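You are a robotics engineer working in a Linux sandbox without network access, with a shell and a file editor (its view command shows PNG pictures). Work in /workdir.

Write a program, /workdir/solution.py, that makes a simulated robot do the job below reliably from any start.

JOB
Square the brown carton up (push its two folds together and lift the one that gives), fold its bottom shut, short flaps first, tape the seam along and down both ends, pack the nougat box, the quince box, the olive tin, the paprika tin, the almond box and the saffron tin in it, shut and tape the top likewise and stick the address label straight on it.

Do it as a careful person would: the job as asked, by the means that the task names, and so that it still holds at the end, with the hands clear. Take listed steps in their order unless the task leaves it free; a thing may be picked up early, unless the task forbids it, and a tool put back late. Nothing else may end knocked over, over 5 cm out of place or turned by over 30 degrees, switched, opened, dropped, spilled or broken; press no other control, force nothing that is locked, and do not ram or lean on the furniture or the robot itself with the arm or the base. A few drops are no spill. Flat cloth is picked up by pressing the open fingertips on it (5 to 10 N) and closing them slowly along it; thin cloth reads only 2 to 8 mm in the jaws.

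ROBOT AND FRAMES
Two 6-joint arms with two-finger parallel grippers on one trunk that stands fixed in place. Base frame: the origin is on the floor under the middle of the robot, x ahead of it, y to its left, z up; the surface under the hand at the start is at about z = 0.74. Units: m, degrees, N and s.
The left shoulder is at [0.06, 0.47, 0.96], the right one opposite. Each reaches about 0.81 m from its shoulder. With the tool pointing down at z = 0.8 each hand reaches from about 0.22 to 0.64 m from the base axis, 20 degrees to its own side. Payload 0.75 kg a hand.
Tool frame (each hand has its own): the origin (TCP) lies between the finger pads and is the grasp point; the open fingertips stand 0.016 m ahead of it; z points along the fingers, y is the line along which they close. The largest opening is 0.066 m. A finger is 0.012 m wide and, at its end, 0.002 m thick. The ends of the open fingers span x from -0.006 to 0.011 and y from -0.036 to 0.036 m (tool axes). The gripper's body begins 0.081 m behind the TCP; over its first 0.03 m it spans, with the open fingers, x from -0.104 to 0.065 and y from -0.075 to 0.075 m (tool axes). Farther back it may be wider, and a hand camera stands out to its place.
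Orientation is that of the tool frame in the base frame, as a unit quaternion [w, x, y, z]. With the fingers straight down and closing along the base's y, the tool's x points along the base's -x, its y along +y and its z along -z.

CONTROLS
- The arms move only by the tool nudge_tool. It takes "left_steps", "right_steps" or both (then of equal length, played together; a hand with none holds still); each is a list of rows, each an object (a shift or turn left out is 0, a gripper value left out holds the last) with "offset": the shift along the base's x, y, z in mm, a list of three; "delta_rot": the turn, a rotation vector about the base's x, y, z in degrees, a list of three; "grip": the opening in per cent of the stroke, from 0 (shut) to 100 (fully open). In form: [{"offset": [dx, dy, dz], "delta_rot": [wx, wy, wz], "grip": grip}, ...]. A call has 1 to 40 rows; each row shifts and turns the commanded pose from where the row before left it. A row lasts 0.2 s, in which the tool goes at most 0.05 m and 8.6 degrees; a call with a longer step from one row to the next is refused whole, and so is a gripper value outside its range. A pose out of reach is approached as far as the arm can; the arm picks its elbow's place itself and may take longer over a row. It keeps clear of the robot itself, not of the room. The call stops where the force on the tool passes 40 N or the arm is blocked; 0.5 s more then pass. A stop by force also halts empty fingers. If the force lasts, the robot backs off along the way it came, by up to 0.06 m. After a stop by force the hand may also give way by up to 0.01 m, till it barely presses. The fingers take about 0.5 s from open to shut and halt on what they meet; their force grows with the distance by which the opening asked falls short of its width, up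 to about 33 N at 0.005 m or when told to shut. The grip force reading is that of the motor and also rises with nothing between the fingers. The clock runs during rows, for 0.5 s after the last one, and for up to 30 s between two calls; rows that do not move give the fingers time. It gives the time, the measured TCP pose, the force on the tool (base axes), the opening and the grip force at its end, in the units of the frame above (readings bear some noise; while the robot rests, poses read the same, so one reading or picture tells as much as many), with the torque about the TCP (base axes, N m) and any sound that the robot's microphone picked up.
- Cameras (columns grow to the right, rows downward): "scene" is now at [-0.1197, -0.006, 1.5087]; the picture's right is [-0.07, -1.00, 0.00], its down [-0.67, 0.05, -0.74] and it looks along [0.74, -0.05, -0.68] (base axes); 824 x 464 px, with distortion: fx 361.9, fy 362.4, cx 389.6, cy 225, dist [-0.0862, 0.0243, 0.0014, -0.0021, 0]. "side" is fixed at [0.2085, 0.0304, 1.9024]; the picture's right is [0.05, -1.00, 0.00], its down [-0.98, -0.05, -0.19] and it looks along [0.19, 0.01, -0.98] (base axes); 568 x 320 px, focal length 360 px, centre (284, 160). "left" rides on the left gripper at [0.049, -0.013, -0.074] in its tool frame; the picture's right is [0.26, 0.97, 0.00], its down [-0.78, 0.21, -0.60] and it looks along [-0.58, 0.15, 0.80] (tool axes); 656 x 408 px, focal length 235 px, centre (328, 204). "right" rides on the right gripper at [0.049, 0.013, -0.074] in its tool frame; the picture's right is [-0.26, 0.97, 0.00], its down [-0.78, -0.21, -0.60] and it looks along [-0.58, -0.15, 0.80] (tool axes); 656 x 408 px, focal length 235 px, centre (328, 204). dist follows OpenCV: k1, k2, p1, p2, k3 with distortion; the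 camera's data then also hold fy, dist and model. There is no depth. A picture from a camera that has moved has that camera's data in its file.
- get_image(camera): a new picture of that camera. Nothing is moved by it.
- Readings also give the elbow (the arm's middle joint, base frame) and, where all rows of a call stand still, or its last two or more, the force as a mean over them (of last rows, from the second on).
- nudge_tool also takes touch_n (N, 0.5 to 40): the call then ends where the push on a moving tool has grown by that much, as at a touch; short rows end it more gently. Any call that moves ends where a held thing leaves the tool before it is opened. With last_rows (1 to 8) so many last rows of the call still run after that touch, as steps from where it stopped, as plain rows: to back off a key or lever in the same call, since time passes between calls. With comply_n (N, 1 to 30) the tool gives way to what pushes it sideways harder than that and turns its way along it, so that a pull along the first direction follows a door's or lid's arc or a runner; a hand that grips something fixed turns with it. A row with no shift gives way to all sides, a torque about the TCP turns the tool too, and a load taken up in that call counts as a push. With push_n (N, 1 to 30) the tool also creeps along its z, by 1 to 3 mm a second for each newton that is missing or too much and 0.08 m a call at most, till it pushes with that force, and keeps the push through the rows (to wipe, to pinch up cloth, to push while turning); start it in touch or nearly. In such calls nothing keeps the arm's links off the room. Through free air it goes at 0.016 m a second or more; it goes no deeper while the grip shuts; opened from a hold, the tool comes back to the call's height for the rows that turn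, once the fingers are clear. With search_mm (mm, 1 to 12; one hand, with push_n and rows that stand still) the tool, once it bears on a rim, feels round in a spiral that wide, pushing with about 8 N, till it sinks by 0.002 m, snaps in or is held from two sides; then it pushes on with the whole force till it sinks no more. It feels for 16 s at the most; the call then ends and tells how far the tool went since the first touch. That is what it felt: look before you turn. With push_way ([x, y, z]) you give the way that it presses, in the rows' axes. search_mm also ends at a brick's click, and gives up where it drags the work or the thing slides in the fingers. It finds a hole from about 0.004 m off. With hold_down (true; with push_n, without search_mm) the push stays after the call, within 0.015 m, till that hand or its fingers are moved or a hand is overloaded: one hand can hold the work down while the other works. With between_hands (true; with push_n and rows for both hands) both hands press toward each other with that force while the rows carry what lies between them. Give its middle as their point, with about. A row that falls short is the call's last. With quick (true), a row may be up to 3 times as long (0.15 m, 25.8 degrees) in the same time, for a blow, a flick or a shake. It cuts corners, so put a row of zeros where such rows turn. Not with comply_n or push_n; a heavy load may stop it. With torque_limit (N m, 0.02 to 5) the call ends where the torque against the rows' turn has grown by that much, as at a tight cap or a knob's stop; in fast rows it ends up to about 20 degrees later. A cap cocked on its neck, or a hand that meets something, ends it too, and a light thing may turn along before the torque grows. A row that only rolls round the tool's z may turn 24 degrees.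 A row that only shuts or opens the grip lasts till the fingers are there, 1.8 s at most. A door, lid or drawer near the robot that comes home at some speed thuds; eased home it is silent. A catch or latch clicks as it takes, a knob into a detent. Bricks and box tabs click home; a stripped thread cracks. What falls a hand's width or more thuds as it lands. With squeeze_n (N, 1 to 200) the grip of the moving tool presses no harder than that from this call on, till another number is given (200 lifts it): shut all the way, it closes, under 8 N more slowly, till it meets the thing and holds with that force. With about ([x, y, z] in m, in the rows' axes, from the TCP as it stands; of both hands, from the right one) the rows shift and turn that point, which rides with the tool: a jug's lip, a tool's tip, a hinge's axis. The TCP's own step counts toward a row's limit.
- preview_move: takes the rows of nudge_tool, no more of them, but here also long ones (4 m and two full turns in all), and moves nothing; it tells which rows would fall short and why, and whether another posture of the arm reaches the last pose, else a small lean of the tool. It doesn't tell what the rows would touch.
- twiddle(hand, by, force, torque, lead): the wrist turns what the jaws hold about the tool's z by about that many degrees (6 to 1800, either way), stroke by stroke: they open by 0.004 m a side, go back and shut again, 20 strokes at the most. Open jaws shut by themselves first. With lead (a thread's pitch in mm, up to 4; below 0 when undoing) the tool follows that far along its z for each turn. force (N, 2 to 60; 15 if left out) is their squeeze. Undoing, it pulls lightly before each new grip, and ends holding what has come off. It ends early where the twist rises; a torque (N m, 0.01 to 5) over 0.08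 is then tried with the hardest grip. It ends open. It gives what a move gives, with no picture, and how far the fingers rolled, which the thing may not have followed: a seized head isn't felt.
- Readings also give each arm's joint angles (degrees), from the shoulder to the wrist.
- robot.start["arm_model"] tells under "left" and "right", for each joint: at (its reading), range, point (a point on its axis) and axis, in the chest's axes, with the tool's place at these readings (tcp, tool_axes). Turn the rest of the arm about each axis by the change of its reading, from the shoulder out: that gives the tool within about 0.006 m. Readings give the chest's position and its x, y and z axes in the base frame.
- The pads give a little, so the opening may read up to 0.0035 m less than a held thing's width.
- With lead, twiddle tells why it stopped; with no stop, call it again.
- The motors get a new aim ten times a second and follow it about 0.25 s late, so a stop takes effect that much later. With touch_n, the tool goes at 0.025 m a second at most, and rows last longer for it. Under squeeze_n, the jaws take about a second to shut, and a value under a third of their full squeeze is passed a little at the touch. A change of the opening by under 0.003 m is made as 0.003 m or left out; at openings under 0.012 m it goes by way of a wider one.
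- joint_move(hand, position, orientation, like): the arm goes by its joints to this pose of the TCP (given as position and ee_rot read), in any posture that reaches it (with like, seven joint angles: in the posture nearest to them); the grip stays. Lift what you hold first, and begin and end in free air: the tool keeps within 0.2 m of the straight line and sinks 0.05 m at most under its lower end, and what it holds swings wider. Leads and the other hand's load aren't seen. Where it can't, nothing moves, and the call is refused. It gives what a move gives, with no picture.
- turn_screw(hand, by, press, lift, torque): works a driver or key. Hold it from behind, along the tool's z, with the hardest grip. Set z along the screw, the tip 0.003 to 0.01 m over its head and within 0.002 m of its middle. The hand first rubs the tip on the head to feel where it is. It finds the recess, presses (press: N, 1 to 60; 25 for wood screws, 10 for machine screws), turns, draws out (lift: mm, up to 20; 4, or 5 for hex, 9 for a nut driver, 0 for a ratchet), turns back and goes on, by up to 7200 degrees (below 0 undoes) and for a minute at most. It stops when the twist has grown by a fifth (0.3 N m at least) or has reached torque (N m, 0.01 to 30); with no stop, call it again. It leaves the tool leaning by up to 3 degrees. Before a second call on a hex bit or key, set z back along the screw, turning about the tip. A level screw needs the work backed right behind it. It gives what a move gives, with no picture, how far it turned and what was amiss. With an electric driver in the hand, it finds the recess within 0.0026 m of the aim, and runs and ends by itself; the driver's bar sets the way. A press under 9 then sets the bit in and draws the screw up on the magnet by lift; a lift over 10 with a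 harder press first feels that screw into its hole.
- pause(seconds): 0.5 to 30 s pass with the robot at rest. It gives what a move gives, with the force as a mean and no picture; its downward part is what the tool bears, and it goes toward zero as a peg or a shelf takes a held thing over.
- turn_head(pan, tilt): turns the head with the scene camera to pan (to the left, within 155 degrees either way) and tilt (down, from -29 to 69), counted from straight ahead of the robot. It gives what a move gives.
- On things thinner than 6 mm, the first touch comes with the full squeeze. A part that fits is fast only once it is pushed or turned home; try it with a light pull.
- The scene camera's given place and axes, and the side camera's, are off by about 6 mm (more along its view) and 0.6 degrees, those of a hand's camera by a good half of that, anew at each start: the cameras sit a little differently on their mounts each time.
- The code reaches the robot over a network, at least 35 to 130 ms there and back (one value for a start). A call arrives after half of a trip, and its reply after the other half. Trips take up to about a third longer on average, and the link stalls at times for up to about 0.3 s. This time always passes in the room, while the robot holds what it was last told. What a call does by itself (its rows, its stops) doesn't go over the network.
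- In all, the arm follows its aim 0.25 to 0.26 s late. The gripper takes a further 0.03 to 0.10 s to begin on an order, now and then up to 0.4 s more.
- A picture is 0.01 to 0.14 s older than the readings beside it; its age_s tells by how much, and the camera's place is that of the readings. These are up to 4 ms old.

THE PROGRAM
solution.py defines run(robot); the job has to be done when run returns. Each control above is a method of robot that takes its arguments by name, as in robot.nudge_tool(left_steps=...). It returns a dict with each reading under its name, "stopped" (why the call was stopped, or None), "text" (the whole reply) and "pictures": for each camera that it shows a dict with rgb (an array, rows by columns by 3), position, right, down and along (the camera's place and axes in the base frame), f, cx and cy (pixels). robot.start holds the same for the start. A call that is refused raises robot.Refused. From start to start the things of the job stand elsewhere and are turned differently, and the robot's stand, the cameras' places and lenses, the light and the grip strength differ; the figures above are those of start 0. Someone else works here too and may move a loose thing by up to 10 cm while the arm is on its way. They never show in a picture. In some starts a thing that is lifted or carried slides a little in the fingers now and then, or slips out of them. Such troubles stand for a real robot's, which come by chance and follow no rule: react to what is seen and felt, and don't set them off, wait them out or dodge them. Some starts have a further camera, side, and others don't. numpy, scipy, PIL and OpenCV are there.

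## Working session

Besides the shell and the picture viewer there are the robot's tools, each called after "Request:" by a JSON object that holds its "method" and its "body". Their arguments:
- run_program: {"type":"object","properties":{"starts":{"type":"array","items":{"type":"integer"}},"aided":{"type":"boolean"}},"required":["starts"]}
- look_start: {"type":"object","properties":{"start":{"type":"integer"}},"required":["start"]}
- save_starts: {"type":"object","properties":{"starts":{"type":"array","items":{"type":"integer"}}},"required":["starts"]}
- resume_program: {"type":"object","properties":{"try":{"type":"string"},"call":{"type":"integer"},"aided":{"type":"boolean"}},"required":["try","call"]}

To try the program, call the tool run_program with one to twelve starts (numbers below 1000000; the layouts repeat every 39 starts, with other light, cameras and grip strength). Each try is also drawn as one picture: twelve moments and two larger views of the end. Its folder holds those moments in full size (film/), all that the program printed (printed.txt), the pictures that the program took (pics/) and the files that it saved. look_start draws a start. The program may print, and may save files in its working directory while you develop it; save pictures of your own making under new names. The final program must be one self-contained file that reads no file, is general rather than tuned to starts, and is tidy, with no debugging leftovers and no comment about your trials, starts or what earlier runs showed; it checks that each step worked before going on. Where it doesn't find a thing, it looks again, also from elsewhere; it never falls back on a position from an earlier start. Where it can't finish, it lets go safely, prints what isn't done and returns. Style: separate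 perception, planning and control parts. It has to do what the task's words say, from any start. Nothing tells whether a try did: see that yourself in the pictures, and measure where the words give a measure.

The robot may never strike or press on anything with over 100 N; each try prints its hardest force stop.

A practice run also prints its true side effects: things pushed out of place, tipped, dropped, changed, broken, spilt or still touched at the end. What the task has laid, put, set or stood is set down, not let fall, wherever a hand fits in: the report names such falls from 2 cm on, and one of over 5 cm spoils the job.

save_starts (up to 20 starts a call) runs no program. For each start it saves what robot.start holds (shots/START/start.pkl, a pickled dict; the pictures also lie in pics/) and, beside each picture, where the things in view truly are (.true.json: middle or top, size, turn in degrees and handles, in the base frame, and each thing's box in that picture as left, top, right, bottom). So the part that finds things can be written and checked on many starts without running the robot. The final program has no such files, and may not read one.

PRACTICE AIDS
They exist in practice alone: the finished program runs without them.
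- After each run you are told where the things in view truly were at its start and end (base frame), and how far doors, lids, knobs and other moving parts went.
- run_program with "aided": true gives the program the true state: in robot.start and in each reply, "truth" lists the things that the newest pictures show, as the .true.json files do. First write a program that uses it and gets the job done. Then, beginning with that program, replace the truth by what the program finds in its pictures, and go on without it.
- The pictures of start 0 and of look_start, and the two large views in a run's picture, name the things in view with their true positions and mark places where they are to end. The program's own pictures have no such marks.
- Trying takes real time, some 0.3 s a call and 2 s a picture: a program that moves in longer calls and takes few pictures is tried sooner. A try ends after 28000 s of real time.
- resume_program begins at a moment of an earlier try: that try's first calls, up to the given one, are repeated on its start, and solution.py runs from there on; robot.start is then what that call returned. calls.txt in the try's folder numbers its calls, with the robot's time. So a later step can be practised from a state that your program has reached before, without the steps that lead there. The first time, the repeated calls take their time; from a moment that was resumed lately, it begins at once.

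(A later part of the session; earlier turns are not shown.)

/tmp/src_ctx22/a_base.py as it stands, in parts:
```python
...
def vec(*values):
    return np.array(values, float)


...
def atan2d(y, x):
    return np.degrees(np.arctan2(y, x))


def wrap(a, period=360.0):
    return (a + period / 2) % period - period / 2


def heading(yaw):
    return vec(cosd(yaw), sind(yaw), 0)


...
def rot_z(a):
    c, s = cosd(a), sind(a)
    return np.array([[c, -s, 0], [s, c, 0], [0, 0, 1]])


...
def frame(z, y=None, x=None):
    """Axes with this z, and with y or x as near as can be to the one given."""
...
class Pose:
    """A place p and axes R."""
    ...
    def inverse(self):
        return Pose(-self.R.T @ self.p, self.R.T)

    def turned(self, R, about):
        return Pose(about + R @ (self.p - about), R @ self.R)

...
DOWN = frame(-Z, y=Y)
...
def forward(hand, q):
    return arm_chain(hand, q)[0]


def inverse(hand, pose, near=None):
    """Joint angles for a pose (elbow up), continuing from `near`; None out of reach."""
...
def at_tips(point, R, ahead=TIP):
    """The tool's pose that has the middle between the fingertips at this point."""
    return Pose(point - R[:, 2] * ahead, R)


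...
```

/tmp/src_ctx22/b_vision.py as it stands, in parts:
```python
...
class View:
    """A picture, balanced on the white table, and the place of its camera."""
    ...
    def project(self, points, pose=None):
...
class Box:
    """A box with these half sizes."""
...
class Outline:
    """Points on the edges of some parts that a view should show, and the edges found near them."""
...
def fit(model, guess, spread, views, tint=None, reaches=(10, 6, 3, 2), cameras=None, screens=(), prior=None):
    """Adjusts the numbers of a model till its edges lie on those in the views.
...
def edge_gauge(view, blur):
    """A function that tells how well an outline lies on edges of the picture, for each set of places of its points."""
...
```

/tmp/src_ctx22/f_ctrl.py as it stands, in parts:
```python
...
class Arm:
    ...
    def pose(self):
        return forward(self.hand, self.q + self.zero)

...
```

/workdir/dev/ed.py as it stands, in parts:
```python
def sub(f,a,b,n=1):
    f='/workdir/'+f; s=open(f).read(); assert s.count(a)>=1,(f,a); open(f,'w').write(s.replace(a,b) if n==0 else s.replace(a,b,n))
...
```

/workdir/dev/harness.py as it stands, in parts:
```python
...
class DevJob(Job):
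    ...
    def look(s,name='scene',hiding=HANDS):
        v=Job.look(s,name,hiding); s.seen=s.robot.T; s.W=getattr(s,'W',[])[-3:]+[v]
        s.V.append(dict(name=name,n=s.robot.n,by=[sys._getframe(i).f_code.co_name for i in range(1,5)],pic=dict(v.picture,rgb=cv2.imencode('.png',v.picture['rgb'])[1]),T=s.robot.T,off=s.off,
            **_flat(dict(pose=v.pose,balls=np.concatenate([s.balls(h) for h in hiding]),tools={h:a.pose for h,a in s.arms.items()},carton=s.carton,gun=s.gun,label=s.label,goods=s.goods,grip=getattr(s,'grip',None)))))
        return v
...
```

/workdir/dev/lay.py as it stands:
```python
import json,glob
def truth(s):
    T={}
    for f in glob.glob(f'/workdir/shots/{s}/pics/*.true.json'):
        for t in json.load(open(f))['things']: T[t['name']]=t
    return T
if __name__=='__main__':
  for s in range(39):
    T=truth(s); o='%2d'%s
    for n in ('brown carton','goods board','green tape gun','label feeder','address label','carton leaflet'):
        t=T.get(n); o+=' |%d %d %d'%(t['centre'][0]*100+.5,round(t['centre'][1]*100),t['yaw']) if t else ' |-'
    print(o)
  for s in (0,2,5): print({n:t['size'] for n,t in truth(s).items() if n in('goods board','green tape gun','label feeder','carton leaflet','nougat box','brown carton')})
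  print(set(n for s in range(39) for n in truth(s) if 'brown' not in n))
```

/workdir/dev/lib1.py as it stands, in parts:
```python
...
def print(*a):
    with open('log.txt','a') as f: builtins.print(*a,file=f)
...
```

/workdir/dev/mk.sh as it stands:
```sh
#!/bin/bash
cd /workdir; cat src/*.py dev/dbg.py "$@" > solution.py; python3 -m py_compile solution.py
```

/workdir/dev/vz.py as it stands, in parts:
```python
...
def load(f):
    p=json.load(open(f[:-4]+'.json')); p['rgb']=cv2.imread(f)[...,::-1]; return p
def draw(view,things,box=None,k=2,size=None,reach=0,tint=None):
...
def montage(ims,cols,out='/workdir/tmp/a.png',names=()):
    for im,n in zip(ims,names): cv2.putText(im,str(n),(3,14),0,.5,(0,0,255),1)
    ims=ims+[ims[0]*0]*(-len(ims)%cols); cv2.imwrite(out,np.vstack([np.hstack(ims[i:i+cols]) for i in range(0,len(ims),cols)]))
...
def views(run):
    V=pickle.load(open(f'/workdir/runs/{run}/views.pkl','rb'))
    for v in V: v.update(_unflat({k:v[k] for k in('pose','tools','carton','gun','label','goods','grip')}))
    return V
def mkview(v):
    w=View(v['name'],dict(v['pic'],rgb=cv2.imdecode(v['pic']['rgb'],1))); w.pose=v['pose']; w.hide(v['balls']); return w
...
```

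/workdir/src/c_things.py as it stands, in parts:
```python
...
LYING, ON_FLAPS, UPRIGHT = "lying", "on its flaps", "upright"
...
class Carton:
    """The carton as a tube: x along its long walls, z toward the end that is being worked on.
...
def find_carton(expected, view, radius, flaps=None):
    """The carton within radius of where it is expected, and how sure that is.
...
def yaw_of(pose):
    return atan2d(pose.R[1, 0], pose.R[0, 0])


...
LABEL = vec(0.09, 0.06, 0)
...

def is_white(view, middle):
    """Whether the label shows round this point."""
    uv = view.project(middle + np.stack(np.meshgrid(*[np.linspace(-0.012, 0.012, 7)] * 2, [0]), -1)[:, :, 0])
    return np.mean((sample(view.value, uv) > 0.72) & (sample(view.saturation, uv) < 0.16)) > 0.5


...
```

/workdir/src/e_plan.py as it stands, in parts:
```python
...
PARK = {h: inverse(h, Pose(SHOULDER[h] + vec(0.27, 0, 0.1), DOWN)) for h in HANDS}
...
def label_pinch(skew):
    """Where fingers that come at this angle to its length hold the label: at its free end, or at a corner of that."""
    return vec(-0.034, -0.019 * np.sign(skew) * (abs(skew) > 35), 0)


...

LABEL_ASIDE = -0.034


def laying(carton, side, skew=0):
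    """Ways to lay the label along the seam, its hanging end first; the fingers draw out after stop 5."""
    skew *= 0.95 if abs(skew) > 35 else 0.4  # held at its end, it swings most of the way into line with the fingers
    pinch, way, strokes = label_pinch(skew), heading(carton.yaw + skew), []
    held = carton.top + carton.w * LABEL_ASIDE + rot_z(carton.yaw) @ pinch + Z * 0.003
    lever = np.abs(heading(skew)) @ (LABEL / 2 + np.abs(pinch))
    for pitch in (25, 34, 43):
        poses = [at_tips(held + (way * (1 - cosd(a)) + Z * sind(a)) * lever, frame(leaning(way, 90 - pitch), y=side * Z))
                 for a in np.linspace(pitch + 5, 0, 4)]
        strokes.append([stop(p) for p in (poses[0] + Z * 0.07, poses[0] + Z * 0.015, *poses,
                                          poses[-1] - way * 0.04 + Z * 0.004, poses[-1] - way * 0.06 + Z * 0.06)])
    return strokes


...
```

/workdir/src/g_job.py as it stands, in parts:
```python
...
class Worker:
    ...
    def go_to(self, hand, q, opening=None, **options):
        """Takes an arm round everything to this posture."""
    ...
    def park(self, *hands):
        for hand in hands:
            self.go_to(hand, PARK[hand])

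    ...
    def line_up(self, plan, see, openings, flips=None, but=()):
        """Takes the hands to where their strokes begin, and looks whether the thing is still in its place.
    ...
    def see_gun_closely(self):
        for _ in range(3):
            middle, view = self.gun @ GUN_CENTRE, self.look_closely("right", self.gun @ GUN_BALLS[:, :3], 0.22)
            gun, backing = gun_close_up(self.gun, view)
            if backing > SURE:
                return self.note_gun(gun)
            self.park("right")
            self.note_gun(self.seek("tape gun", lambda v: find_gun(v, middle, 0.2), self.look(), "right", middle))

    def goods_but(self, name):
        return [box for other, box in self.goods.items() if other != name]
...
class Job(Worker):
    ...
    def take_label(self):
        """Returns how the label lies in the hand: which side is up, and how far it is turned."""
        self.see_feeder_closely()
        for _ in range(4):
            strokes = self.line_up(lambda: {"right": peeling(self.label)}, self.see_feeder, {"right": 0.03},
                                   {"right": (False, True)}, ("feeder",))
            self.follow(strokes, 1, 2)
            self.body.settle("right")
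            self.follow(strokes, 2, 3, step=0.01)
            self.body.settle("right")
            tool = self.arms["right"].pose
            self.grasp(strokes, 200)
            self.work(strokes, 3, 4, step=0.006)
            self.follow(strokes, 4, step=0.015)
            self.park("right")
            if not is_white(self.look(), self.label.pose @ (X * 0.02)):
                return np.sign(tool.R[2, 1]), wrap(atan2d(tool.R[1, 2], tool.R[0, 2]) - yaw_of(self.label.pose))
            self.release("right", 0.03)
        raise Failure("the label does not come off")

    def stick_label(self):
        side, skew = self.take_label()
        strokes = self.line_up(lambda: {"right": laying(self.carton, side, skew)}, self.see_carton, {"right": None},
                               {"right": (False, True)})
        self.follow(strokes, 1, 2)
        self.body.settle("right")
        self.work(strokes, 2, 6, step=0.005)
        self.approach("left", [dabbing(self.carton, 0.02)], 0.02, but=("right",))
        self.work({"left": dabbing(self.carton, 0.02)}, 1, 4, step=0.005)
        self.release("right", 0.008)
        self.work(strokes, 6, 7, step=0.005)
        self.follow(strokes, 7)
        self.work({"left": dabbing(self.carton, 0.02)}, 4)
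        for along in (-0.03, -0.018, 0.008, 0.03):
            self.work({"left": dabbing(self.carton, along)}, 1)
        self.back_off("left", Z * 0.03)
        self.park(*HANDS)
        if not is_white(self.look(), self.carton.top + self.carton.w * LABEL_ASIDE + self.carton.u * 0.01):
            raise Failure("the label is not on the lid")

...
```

```bash
cd /workdir && export PYTHONPATH=dev:tmp:$PYTHONPATH OMP_NUM_THREADS=1; cp -r src /tmp/src_ctx23; cat > tmp/ed1.py <<'E'
from ed import *
sub(T,'''def is_white(view, middle):''','''def held_label_parts(tool, side, x):
    """The label that hangs from the fingertips, from their angle to its length and where on it they are."""
    return [Box(tool @ at_tips(vec(*x[1:]), frame(heading(x[0]), y=side * Z)).inverse(), LABEL / 2)]


def find_held_label(view, tool, side, skew, pinch):
    """The angle between the fingers and the length of the label, which may have swung round, and how sure that is."""
    def model(x):
        return held_label_parts(tool, side, x)

    gauge, best = edge_gauge(view, 0.8), (-1.0, vec(skew, *pinch))
    shifts = np.array(list(itertools.product(*[np.arange(-0.012, 0.013, 0.002)] * 2, [0])))
    for turn in range(-30, 31, 3):
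        label, = model(vec(skew + turn, *pinch))
        outline = Outline([label], view)
        if len(outline.uv) > 10:
            scores = gauge(outline, outline.points - (shifts @ label.pose.R.T)[:, None]) - abs(turn) / 300
            best = max(best, (scores.max(), vec(skew + turn, *(pinch + shifts[scores.argmax()]))), key=lambda item: item[0])
    x, backing = fit(model, best[1], (5, 0.003, 0.003, 0.001), [view], None, (2, 2))
    return x[0], backing


def is_white(view, middle):''')
sub(P,'''    skew *= 0.95 if abs(skew) > 35 else 0.4  # held at its end, it swings most of the way into line with the fingers
    pinch, way, strokes = label_pinch(skew), heading(carton.yaw + skew), []
''','''    way, strokes = heading(carton.yaw + skew), []
''')
sub(P,'def laying(carton, side, skew=0):','def laying(carton, side, skew, pinch):')
sub(P,'''LABEL_ASIDE = -0.034
''','''LABEL_ASIDE = -0.034
SHOWING = inverse("right", Pose(forward("right", PARK["right"]).p, rot_z(44) @ DOWN))  # a hanging label faces the head
''')
sub(J,'''        """Returns how the label lies in the hand: which side is up, and how far it is turned."""''','''        """Returns how the label lies in the hand: which side is up, how far it is turned, and where it is pinched."""''')
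sub(J,'''            self.park("right")
            if not is_white(self.look(), self.label.pose @ (X * 0.02)):
                return np.sign(tool.R[2, 1]), wrap(atan2d(tool.R[1, 2], tool.R[0, 2]) - yaw_of(self.label.pose))
''','''            self.go_to("right", SHOWING, rest=2)
            view = self.look()
            if not is_white(view, self.label.pose @ (X * 0.02)):
                side, skew = np.sign(tool.R[2, 1]), wrap(atan2d(tool.R[1, 2], tool.R[0, 2]) - yaw_of(self.label.pose))
                seen, backing = find_held_label(view, self.arms["right"].pose, side, skew, label_pinch(skew))
                return side, seen if backing > 0.6 else skew, label_pinch(skew)
''')
sub(J,'''        side, skew = self.take_label()
        strokes = self.line_up(lambda: {"right": laying(self.carton, side, skew)},''','''        held = self.take_label()
        strokes = self.line_up(lambda: {"right": laying(self.carton, *held)},''')
E
python3 tmp/ed1.py; grep -n "laying(" src/*.py; cat mk.sh; grep -h "== sticking" runs/127_*/log.txt; ls -d runs/127_*; sed -n '/^def route/,/^def /p' src/e_plan.py; cat src/f_ctrl.py
```

```text
src/e_plan.py:340:def splaying(carton, hand):
src/e_plan.py:568:def laying(carton, side, skew, pinch):
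src/e_plan.py:743:        yield rehearse(room, "right", [stroke[::2] for stroke in laying(c, 1)], 0.008, (True, False))
src/e_plan.py:756:        yield rehearse(room, hand, [splaying(c, hand)[::5]])
src/g_job.py:738:        strokes = self.line_up(lambda: {h: [splaying(self.carton, h)] for h in HANDS}, self.see_carton, both(0.03))
src/g_job.py:860:        strokes = self.line_up(lambda: {"right": laying(self.carton, *held)}, self.see_carton, {"right": None},
#!/bin/bash
# mk.sh "UNTIL=..;RESUME=('run',call);TRUTH=..;VERBOSE=.."
cd /workdir; (cat src/*.py dev/harness.py; echo "UNTIL=99;RESUME=None;TRUTH=1;VERBOSE=1"; echo "$1") > solution.py; python3 -m pyflakes solution.py 2>/dev/null | grep -v "imported but\|redefinition" ; python3 -c "compile(open('solution.py').read(),'s','exec')"
== sticking the label on call 555 t1127
== sticking the label on call 537 t1077
== sticking the label on call 546 t1076
== sticking the label on call 538 t1099
== sticking the label on call 623 t1175
== sticking the label on call 507 t1050
== sticking the label on call 528 t1033
== sticking the label on call 511 t1031
== sticking the label on call 471 t941
== sticking the label on call 558 t1130
== sticking the label on call 559 t1152
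== sticking the label on call 565 t1141
runs/127_start404
runs/127_start411
runs/127_start412
runs/127_start413
runs/127_start414
runs/127_start415
runs/127_start416
runs/127_start417
runs/127_start418
runs/127_start419
runs/127_start420
runs/127_start421
def route(hand, start, end, gap_at):
    """Postures that lead from start to end; gap_at tells how much room a list of postures has."""
    wanted = min(0.025, gap_at([start]) - 0.002, gap_at([end]) - 0.002)
    home = np.r_[PARK[hand][:3], (start[3:] + end[3:]) / 2]
    home[4] = np.sign(end[4]) * max(abs(home[4]), 30)
    ways = [[raised(hand, start, a)] * (a > 0) + middle + [raised(hand, end, b)] * (b > 0) + [end]
            for middle in ([], [home])
            for a, b in ((0, 0), (0.04, 0), (0, 0.04), (0.04, 0.04), (0.1, 0), (0, 0.1), (0.1, 0.1), (0.2, 0.2))]
    best = (-1, None)
    for way in ways:
        gap = gap_at([q for a, b in zip([start] + way, way) for q in joint_path(hand, a, b)])
        if gap >= wanted:
            return way
        best = max(best, (gap, way), key=lambda item: item[0])
    if best[0] < min(wanted, 0) - 0.004:
        raise Failure(f"the {hand} arm finds no free way")
    return best[1]


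def viewpoints(hand, mount, points, heights, offsets, gap_at, aside=0):

# ======================================================================================
# Control: soft arms with friction, aimed so that they come to rest where wanted
# ======================================================================================

FRICTION_BAND = vec(0.27, 0.28, 0.33, 0.17, 0.17, 0.39)
COMPLIANCE = vec(0.8, 0.26, 0.27, 1.0, 0.45, 3.0)  # degrees per N m
ROWS_PER_CALL = 40
WRIST_BEND = 12
NO_PUSH = np.zeros(6)


class Arm:
    """What is known of one arm: its readings, their zero errors, and what it was last told."""

    def __init__(self, hand, reply):
        self.hand = hand
        self.zero = np.zeros(6)
        self.read(reply)
        self.resync()

    def read(self, reply):
        h = self.hand
        coarse = np.delete(np.array(reply[h + "_joint angles"], float), 2)
        fine = inverse(h, told_tool(h, reply), coarse)
        self.q = fine if fine is not None and np.abs(fine - coarse).max() < 0.15 else coarse
        self.force = np.array(reply[h + "_ft_force"], float)
        self.torque = np.array(reply[h + "_ft_torque"], float)
        self.opening = reply[h + "_gripper_width"]

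    def resync(self):
        """Takes the arm's present place for the one that is wanted."""
        self.wanted = self.q.copy()
        self.way = np.zeros(6)
        self.aim = self.q - self.sag(self.q)
        self.push, self.extra = NO_PUSH, np.zeros(6)
        self.doubt = 1.0

    @property
    def pose(self):
        return forward(self.hand, self.q + self.zero)

    @property
    def goal(self):
        return forward(self.hand, self.wanted + self.zero)

    @property
    def shortfall(self):
        return self.goal.p - self.pose.p

    @property
    def twist(self):
        """The torque about the tool's z, which has little friction in it."""
        return self.torque @ self.pose.R[:, 2]

    @property
    def blocked(self):
        """Whether the tool feels more than friction explains."""
        return norm(self.force + self.push[:3]) > 11

    @property
    def overload(self):
        """How many times harder than foreseen the tool pushes, going by how far the arm lags."""
        give = self.give(self.wanted, self.push)[:3]
        return 1 + (self.wanted - self.q)[:3] @ give / (give @ give + 0.05)

    def sag(self, q):
        """How far the arm's weight bends each joint."""
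        tool, elbow, wrist, axes = arm_chain(self.hand, q)
        middle = wrist + 0.1 * tool.R[:, 2]
        shoulder = SHOULDER[self.hand]

        def lever(joint, origin, point):
            return cross(axes[joint], point - origin)[2]

        return -vec(0, 1.9 * lever(1, shoulder, elbow) + 1.7 * lever(1, shoulder, middle),
                    2.0 * lever(2, elbow, middle), 5.3 * lever(3, wrist, middle), 3.0 * lever(4, wrist, middle), 0)

    def give(self, q, push):
        """How far each joint yields while the tool exerts this force and torque."""
        tool, elbow, wrist, axes = arm_chain(self.hand, q)
        origins = (SHOULDER[self.hand], SHOULDER[self.hand], elbow, wrist, wrist, wrist)
        return COMPLIANCE * [axis @ (cross(tool.p - o, push[:3]) + push[3:]) for axis, o in zip(axes, origins)]

    def joints_along(self, poses):
        path, q = [], self.wanted + self.zero
        for pose in poses:
            q = inverse(self.hand, pose, q)
            if joint_margin(q) < -2:
                raise Failure(f"the {self.hand} arm does not reach {pose.p.round(3)}")
            path.append(q - self.zero)
        return path

    def row_to(self, q):
        """The row that brings the joints to q, ahead of them by their friction, sag and load."""
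        q = np.clip(q, JOINT_RANGE[:, 0] + 1, JOINT_RANGE[:, 1] - 1)
        sag = self.sag(q)
        self.way = np.clip(self.way + (q - self.wanted) / 0.1, -1, 1)
        aim = q - sag + self.way * (FRICTION_BAND + 0.45 * np.abs(sag)) + self.give(q, self.push) + self.extra
        aim = np.clip(aim, JOINT_RANGE[:, 0] - 1, JOINT_RANGE[:, 1] + 1)
        old, new = forward(self.hand, self.aim), forward(self.hand, aim)
        self.wanted, self.aim = q, aim
        return {"offset": ((new.p - old.p) * 1000).tolist(), "delta_rot": to_rotvec(new.R @ old.R.T).tolist()}

    def learn(self, gain):
        """In free air, what is left between wanted and read tells where the aim truly is."""
        if self.blocked:
            return
        self.aim = self.aim + max(gain, self.doubt) * np.clip(self.q - self.wanted, -3, 3)
        self.doubt *= 0.5


class Body:
    """Moves both arms through true poses."""

    def __init__(self, robot):
        self.robot = robot
        self.arms = {h: Arm(h, robot.start) for h in HANDS}
        self.left, self.right = self.arms["left"], self.arms["right"]
        self.reply = robot.start

    def take(self, reply):
        self.reply = reply
        for arm in self.arms.values():
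            arm.read(reply)
        return reply

    def send(self, rows, **options):
        """Plays rows; False if a force or an obstacle stopped them."""
        count = len(next(iter(rows.values())))
        for first in range(0, count, ROWS_PER_CALL):
            steps = {h + "_steps": r[first:first + ROWS_PER_CALL] for h, r in rows.items()}
            reply = self.take(self.robot.nudge_tool(**steps, **options))
            if reply["stopped"]:
                break
        return self.followed(reply, rows)

    def move(self, paths, push=None, step=0.032, turn=6.0, **options):
        """paths: for each hand a pose or a list of poses, passed in step with the other hand's.

        push: for each hand what the tool is to exert there (likewise one or a list); else it stays.
        """
        def listed(item):
            return item if isinstance(item, list) else [item]

        stops = {h: listed(p) for h, p in paths.items()}
        pushes = {h: [np.r_[f, 0, 0, 0][:6] for f in listed((push or {}).get(h, self.arms[h].push))] for h in paths}
        last = {h: (self.arms[h].goal, self.arms[h].push) for h in paths}
        poses, loads = {h: [] for h in paths}, {h: [] for h in paths}
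        for i in range(max(map(len, [*stops.values(), *pushes.values()]))):
            ahead = {h: (stops[h][min(i, len(stops[h]) - 1)], pushes[h][min(i, len(pushes[h]) - 1)]) for h in paths}
            gaps = np.array([(*last[h][0].gap(ahead[h][0]), norm(ahead[h][1] - last[h][1])) for h in paths])
            count = max(1, int(np.ceil((gaps / (step, turn, 4.0)).max() - 1e-6)))
            for h, part in itertools.product(paths, np.arange(1, count + 1) / count):
                poses[h].append(last[h][0].towards(ahead[h][0], part))
                loads[h].append(last[h][1] + (ahead[h][1] - last[h][1]) * part)
            last = ahead
        return self.play({h: self.arms[h].joints_along(poses[h]) for h in paths}, loads, **options)

    def play(self, joints, loads=None, grip=None, free=True, rest=0, **options):
        """free: the move ends in free air, so that what contact added to the aim is dropped."""
        rows = {h: [] for h in joints}
        for h, path in joints.items():
            arm = self.arms[h]
            for i, q in enumerate(path):
                arm.push = loads[h][i] if loads else arm.push
                arm.extra = arm.extra * (1 - free / min(3 - min(i, 2), len(path) - i))
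                rows[h].append(arm.row_to(q))
            rows[h] += [{} for _ in range(rest)]
        rows = within_limits(rows)
        for h, opening in (grip or {}).items():
            rows[h][0]["grip"] = float(np.clip(opening / 0.066 * 100, 0, 100))
        done = self.send(rows, **options)
        if done and free:
            for h in joints:
                self.arms[h].learn(0.35)
        return done

    def insist(self, *hands, gain=1.0, limit=2.0):
        """Against something springy: leads the aim further by what the joints still lack."""
        for h in hands:
            arm = self.arms[h]
            arm.extra = arm.extra + gain * np.clip(arm.wanted - arm.q, -limit, limit)
        return self.play({h: [self.arms[h].wanted] for h in hands}, free=False)

    def travel(self, routes, **options):
        """Goes by the joints through a list of true joint angles for each hand."""
        paths = {}
        for h, stops in routes.items():
            arm, paths[h] = self.arms[h], []
            start = arm.wanted
            for end in np.array(stops) - arm.zero:
                if start[4] * end[4] < 0:
                    middle = start + (end - start) * np.clip(start[4] / (start[4] - end[4]), 0.3, 0.7)
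                    middle[4] = np.sign(start[4]) * WRIST_BEND
                    if not (self.play({h: paths[h] + joint_path(h, start, middle)}) and self.bend_over(h)):
                        return False
                    start, paths[h] = arm.wanted, []
                start, paths[h] = end, paths[h] + joint_path(h, start, end)
        count = max(map(len, paths.values()))
        return self.play({h: path + path[-1:] * (count - len(path)) for h, path in paths.items()}, **options)

    def bend_over(self, hand):
        """Bends the wrist through straight to its other side, which rows cannot be trusted to do."""
        arm = self.arms[hand]
        arm.row_to(arm.wanted * vec(1, 1, 1, 1, -1, 1))
        aim = forward(hand, arm.aim)
        try:
            reply = self.robot.joint_move(hand=hand, position=aim.p.tolist(), like=np.insert(arm.aim, 2, 0).tolist(),
                                          orientation=np.roll(Rotation.from_matrix(aim.R).as_quat(), 1).tolist())
        except self.robot.Refused:
            arm.resync()
            return False
        return self.followed(self.take(reply), [hand])

    def followed(self, reply, hands):
        """Whether the arms did as told; if not, they go on from where they are."""
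        astray = any(abs(self.arms[h].q[3] - self.arms[h].wanted[3]) > 60 for h in hands)
        if not (astray or reply["stopped"] or any("out of reach" in key for key in reply)):
            return True
        for h, arm in self.arms.items():
            arm.doubt = 1.0
            if h in hands:
                arm.resync()
            elif norm(arm.force) < norm(arm.force + arm.push[:3]) - 3:  # the stop has taken this hand's push away too
                arm.aim = arm.q.copy()
                self.play({h: [arm.wanted]}, free=False)
        return False

    def settle(self, *hands, tolerance=0.0012, tries=3):
        """Takes out what friction has left of the last move."""
        for _ in range(tries):
            rows = {}
            for h in hands:
                arm = self.arms[h]
                if norm(arm.shortfall) > tolerance and not arm.blocked:
                    miss = arm.wanted - arm.q
                    arm.way = np.where(np.abs(miss) > 0.08, np.sign(miss), arm.way)
                    rows[h] = [arm.row_to(arm.wanted)]
            if not rows or not self.send(within_limits(rows)):
                return
            for h in rows:
                self.arms[h].learn(0.7)

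    def grip(self, hand, opening, **options):
        self.send({hand: [{"grip": float(np.clip(opening / 0.066 * 100, 0, 100))}]}, **options)
        return self.arms[hand].opening


def within_limits(rows):
    """Splits rows that are longer than the robot allows."""
    out = {h: [] for h in rows}
    for together in zip(*rows.values()):
        size = max(max(norm(r.get("offset", 0)) / 49, norm(r.get("delta_rot", 0)) / 8.4) for r in together)
        parts = max(1, int(np.ceil(size)))
        for h, row in zip(rows, together):
            out[h] += [{key: [x / parts for x in value] for key, value in row.items()} for _ in range(parts)]
    return out
```

```bash
cd /workdir && export PYTHONPATH=dev:tmp:$PYTHONPATH OMP_NUM_THREADS=1; sed -i 's/in laying(c, 1)\]/in laying(c, 1, 0, label_pinch(0))]/' src/e_plan.py; cat > tmp/l4.py <<'E'
from vz import *
o=[]
for run in sorted(glob.glob('runs/12[07]_*')):
    V=views(run[5:]); I=[i for i,v in enumerate(V) if v['by'][0]=='take_label']
    if not I: continue
    v=V[I[-1]]; t=V[I[-1]-1]['tools']['right']; side=np.sign(t.R[2,1]); w=mkview(v); t0=time.time()
    o.append(' '.join('%.1f/%.2f'%find_held_label(w,v['tools']['right'],side,g,label_pinch(0)) for g in (0,14)))
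print(o,time.time()-t0)
E
python3 tmp/l4.py; cat tmp/e2.py; grep -v "nudge_tool$\|get_image$\|joint_move$\|pause$" runs/128_start431/calls.txt | head
```

```text
['-0.2/0.77 -0.8/0.77', '0.1/0.88 1.1/0.88', '-0.3/0.88 -0.5/0.88', '-0.0/0.96 -0.7/0.96', '-0.3/1.00 -1.1/1.00', '-0.1/1.00 0.7/1.00', '-0.4/0.90 -0.5/0.90', '-0.6/1.00 -1.3/1.00', '-2.1/1.00 -1.4/1.00', '-1.0/1.00 -1.2/1.00', '-0.0/0.86 -0.2/0.86', '0.2/1.00 1.1/1.00', '0.3/1.00 0.8/1.00', '2.4/1.00 2.2/1.00', '0.0/1.00 -0.6/0.97', '-1.4/0.90 -1.6/0.90', '-0.0/0.91 -1.0/0.95', '0.4/0.86 0.1/0.82', '-2.8/1.00 -2.2/1.00', '0.2/1.00 0.0/0.96', '-0.5/0.96 -0.8/0.93'] 0.14130282402038574
from vz import *
import sys,glob,os
def crop(w,P,size):
    uv=w.project(np.array(P)); c=(uv.min(0)+uv.max(0))/2; r=(uv.max(0)-uv.min(0))/2+4; s=np.array(size); r=s/2*max(2*r/s)
    return draw(w,[],box=np.r_[c-r,c+r],size=size)
ims=[];names=[]
for d in sorted(glob.glob('/workdir/runs/%s*'%sys.argv[1])):
    run=os.path.basename(d); V=views(run)
    for v in V:
        if v['name']==(sys.argv[2] if len(sys.argv)>2 else 'left') and 'is_taped' in v['by']:
            sg=1 if v['name']=='left' else -1
            c=v['carton']; w=mkview(v); ims.append(crop(w,[c.top+c.u*sg*a+c.w*b-Z*z for a,z in((.109,.06),(.06,0)) for b in(-.05,.05)],(170,150)))
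            names.append('%s%s %d'%(run[9:],c.stance[0],1000*tape_on_end(c,w,FAR if sg>0 else NEAR)))
montage(ims,7,names=names)
3 6.6 s turn_head
```

```bash
cd /workdir && export PYTHONPATH=dev:tmp:$PYTHONPATH OMP_NUM_THREADS=1; cat > tmp/e3.py <<'E'
from vz import *
import os
def crop(w,P,size):
    uv=w.project(np.array(P)); c=(uv.min(0)+uv.max(0))/2; r=(uv.max(0)-uv.min(0))/2+4; s=np.array(size); r=s/2*max(2*r/s)
    return draw(w,[],box=np.r_[c-r,c+r],size=size)
ims=[];names=[]
for d in sorted(glob.glob('/workdir/runs/%s*'%sys.argv[1])):
    F=sorted(glob.glob(d+'/pics/*.png'),key=lambda f:int(f.split('/')[-1].split('_')[0])); k=0
    for i in range(24,len(F)):
        if F[i].endswith('left.png') and F[i-1].endswith('right.png'):
            c=max((find_carton(Carton(.365,-.045,30,90,st,[90]*4),View('scene',load(F[i-2])),.06) for st in (ON_FLAPS,UPRIGHT)),key=lambda r:r[1])[0]
            for f,sg in ((F[i-1],-1),(F[i],1)):
                w=View('x',load(f)); ims.append(crop(w,[c.top+c.u*sg*a+c.w*b-Z*z for a,z in((.109,.07),(.04,0)) for b in(-.06,.06)],(190,170)))
                names.append(d[-3:]+(' bot' if c.stance==ON_FLAPS else ' top')+(' far' if sg>0 else ' near'))
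montage(ims,8,names=names)
E
python3 tmp/e3.py 128
```

```text
(no output)
```

View /workdir/tmp/a.png

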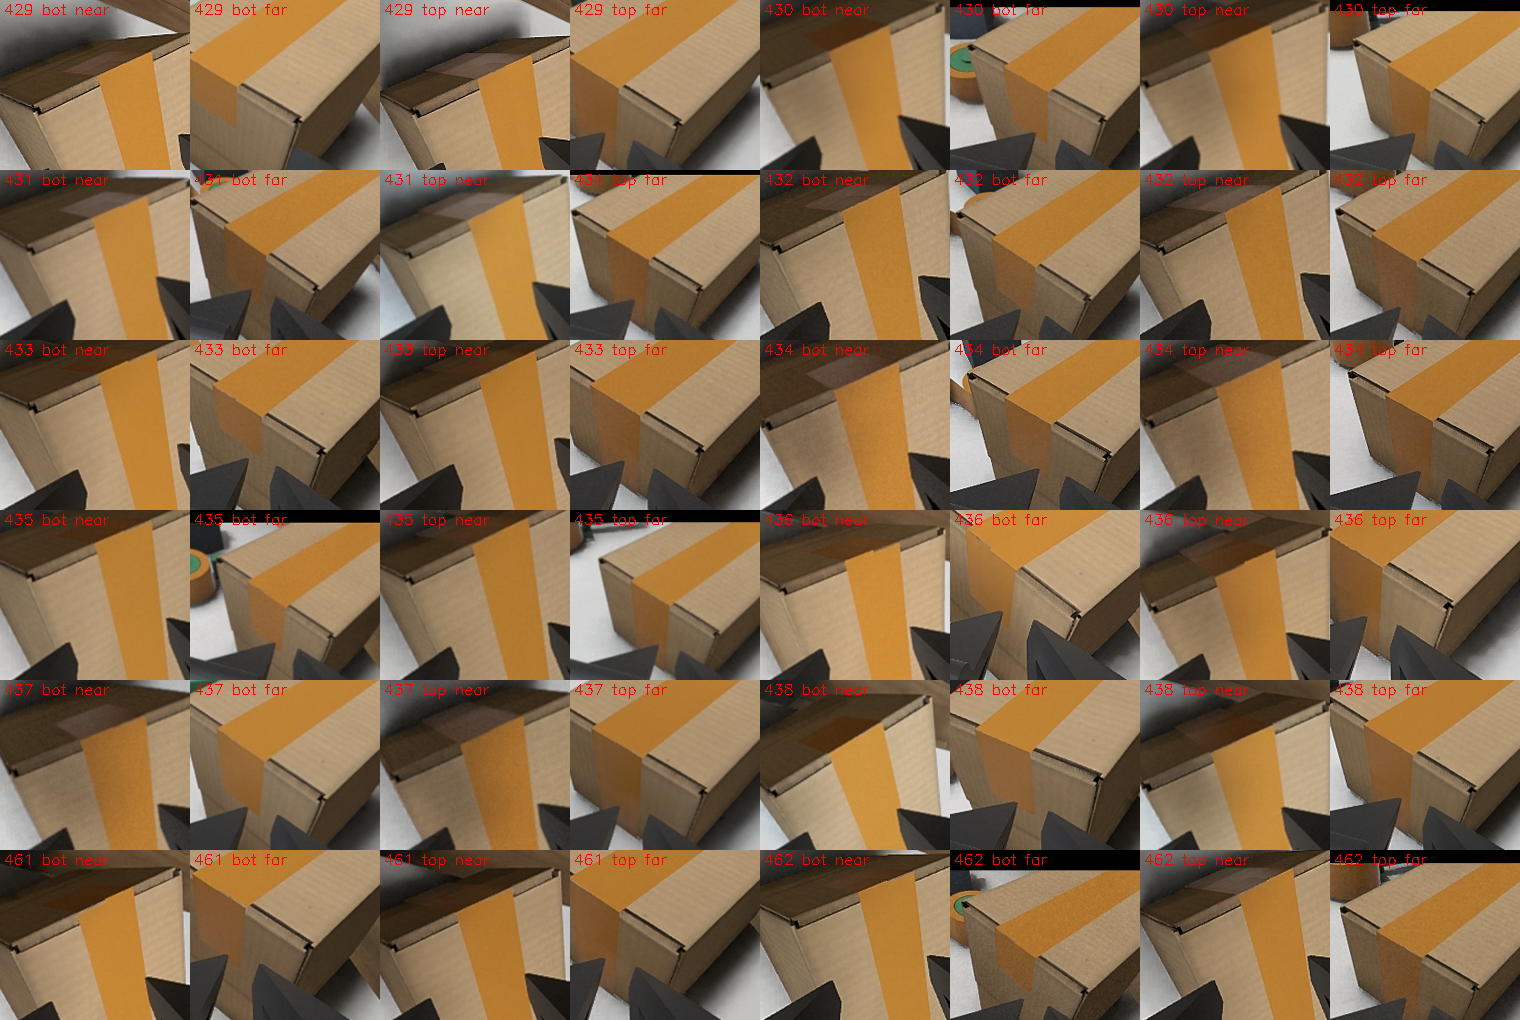

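```bash
cd /workdir && ./mk.sh "UNTIL=11;RESUME=None;TRUTH=0;VERBOSE=0
_peel=peeling
def peeling(l): return _peel(l)[4*(sys._getframe(1).f_code.co_name=='<lambda>'):]
_fhl=find_held_label
def find_held_label(v,t,side,skew,p):
    r=_fhl(v,t,side,skew,p); log('  LABEL side %d skew %.1f seen %.1f/%.2f'%(side,skew,*r)); return r
"
```

```text
(no output)
```

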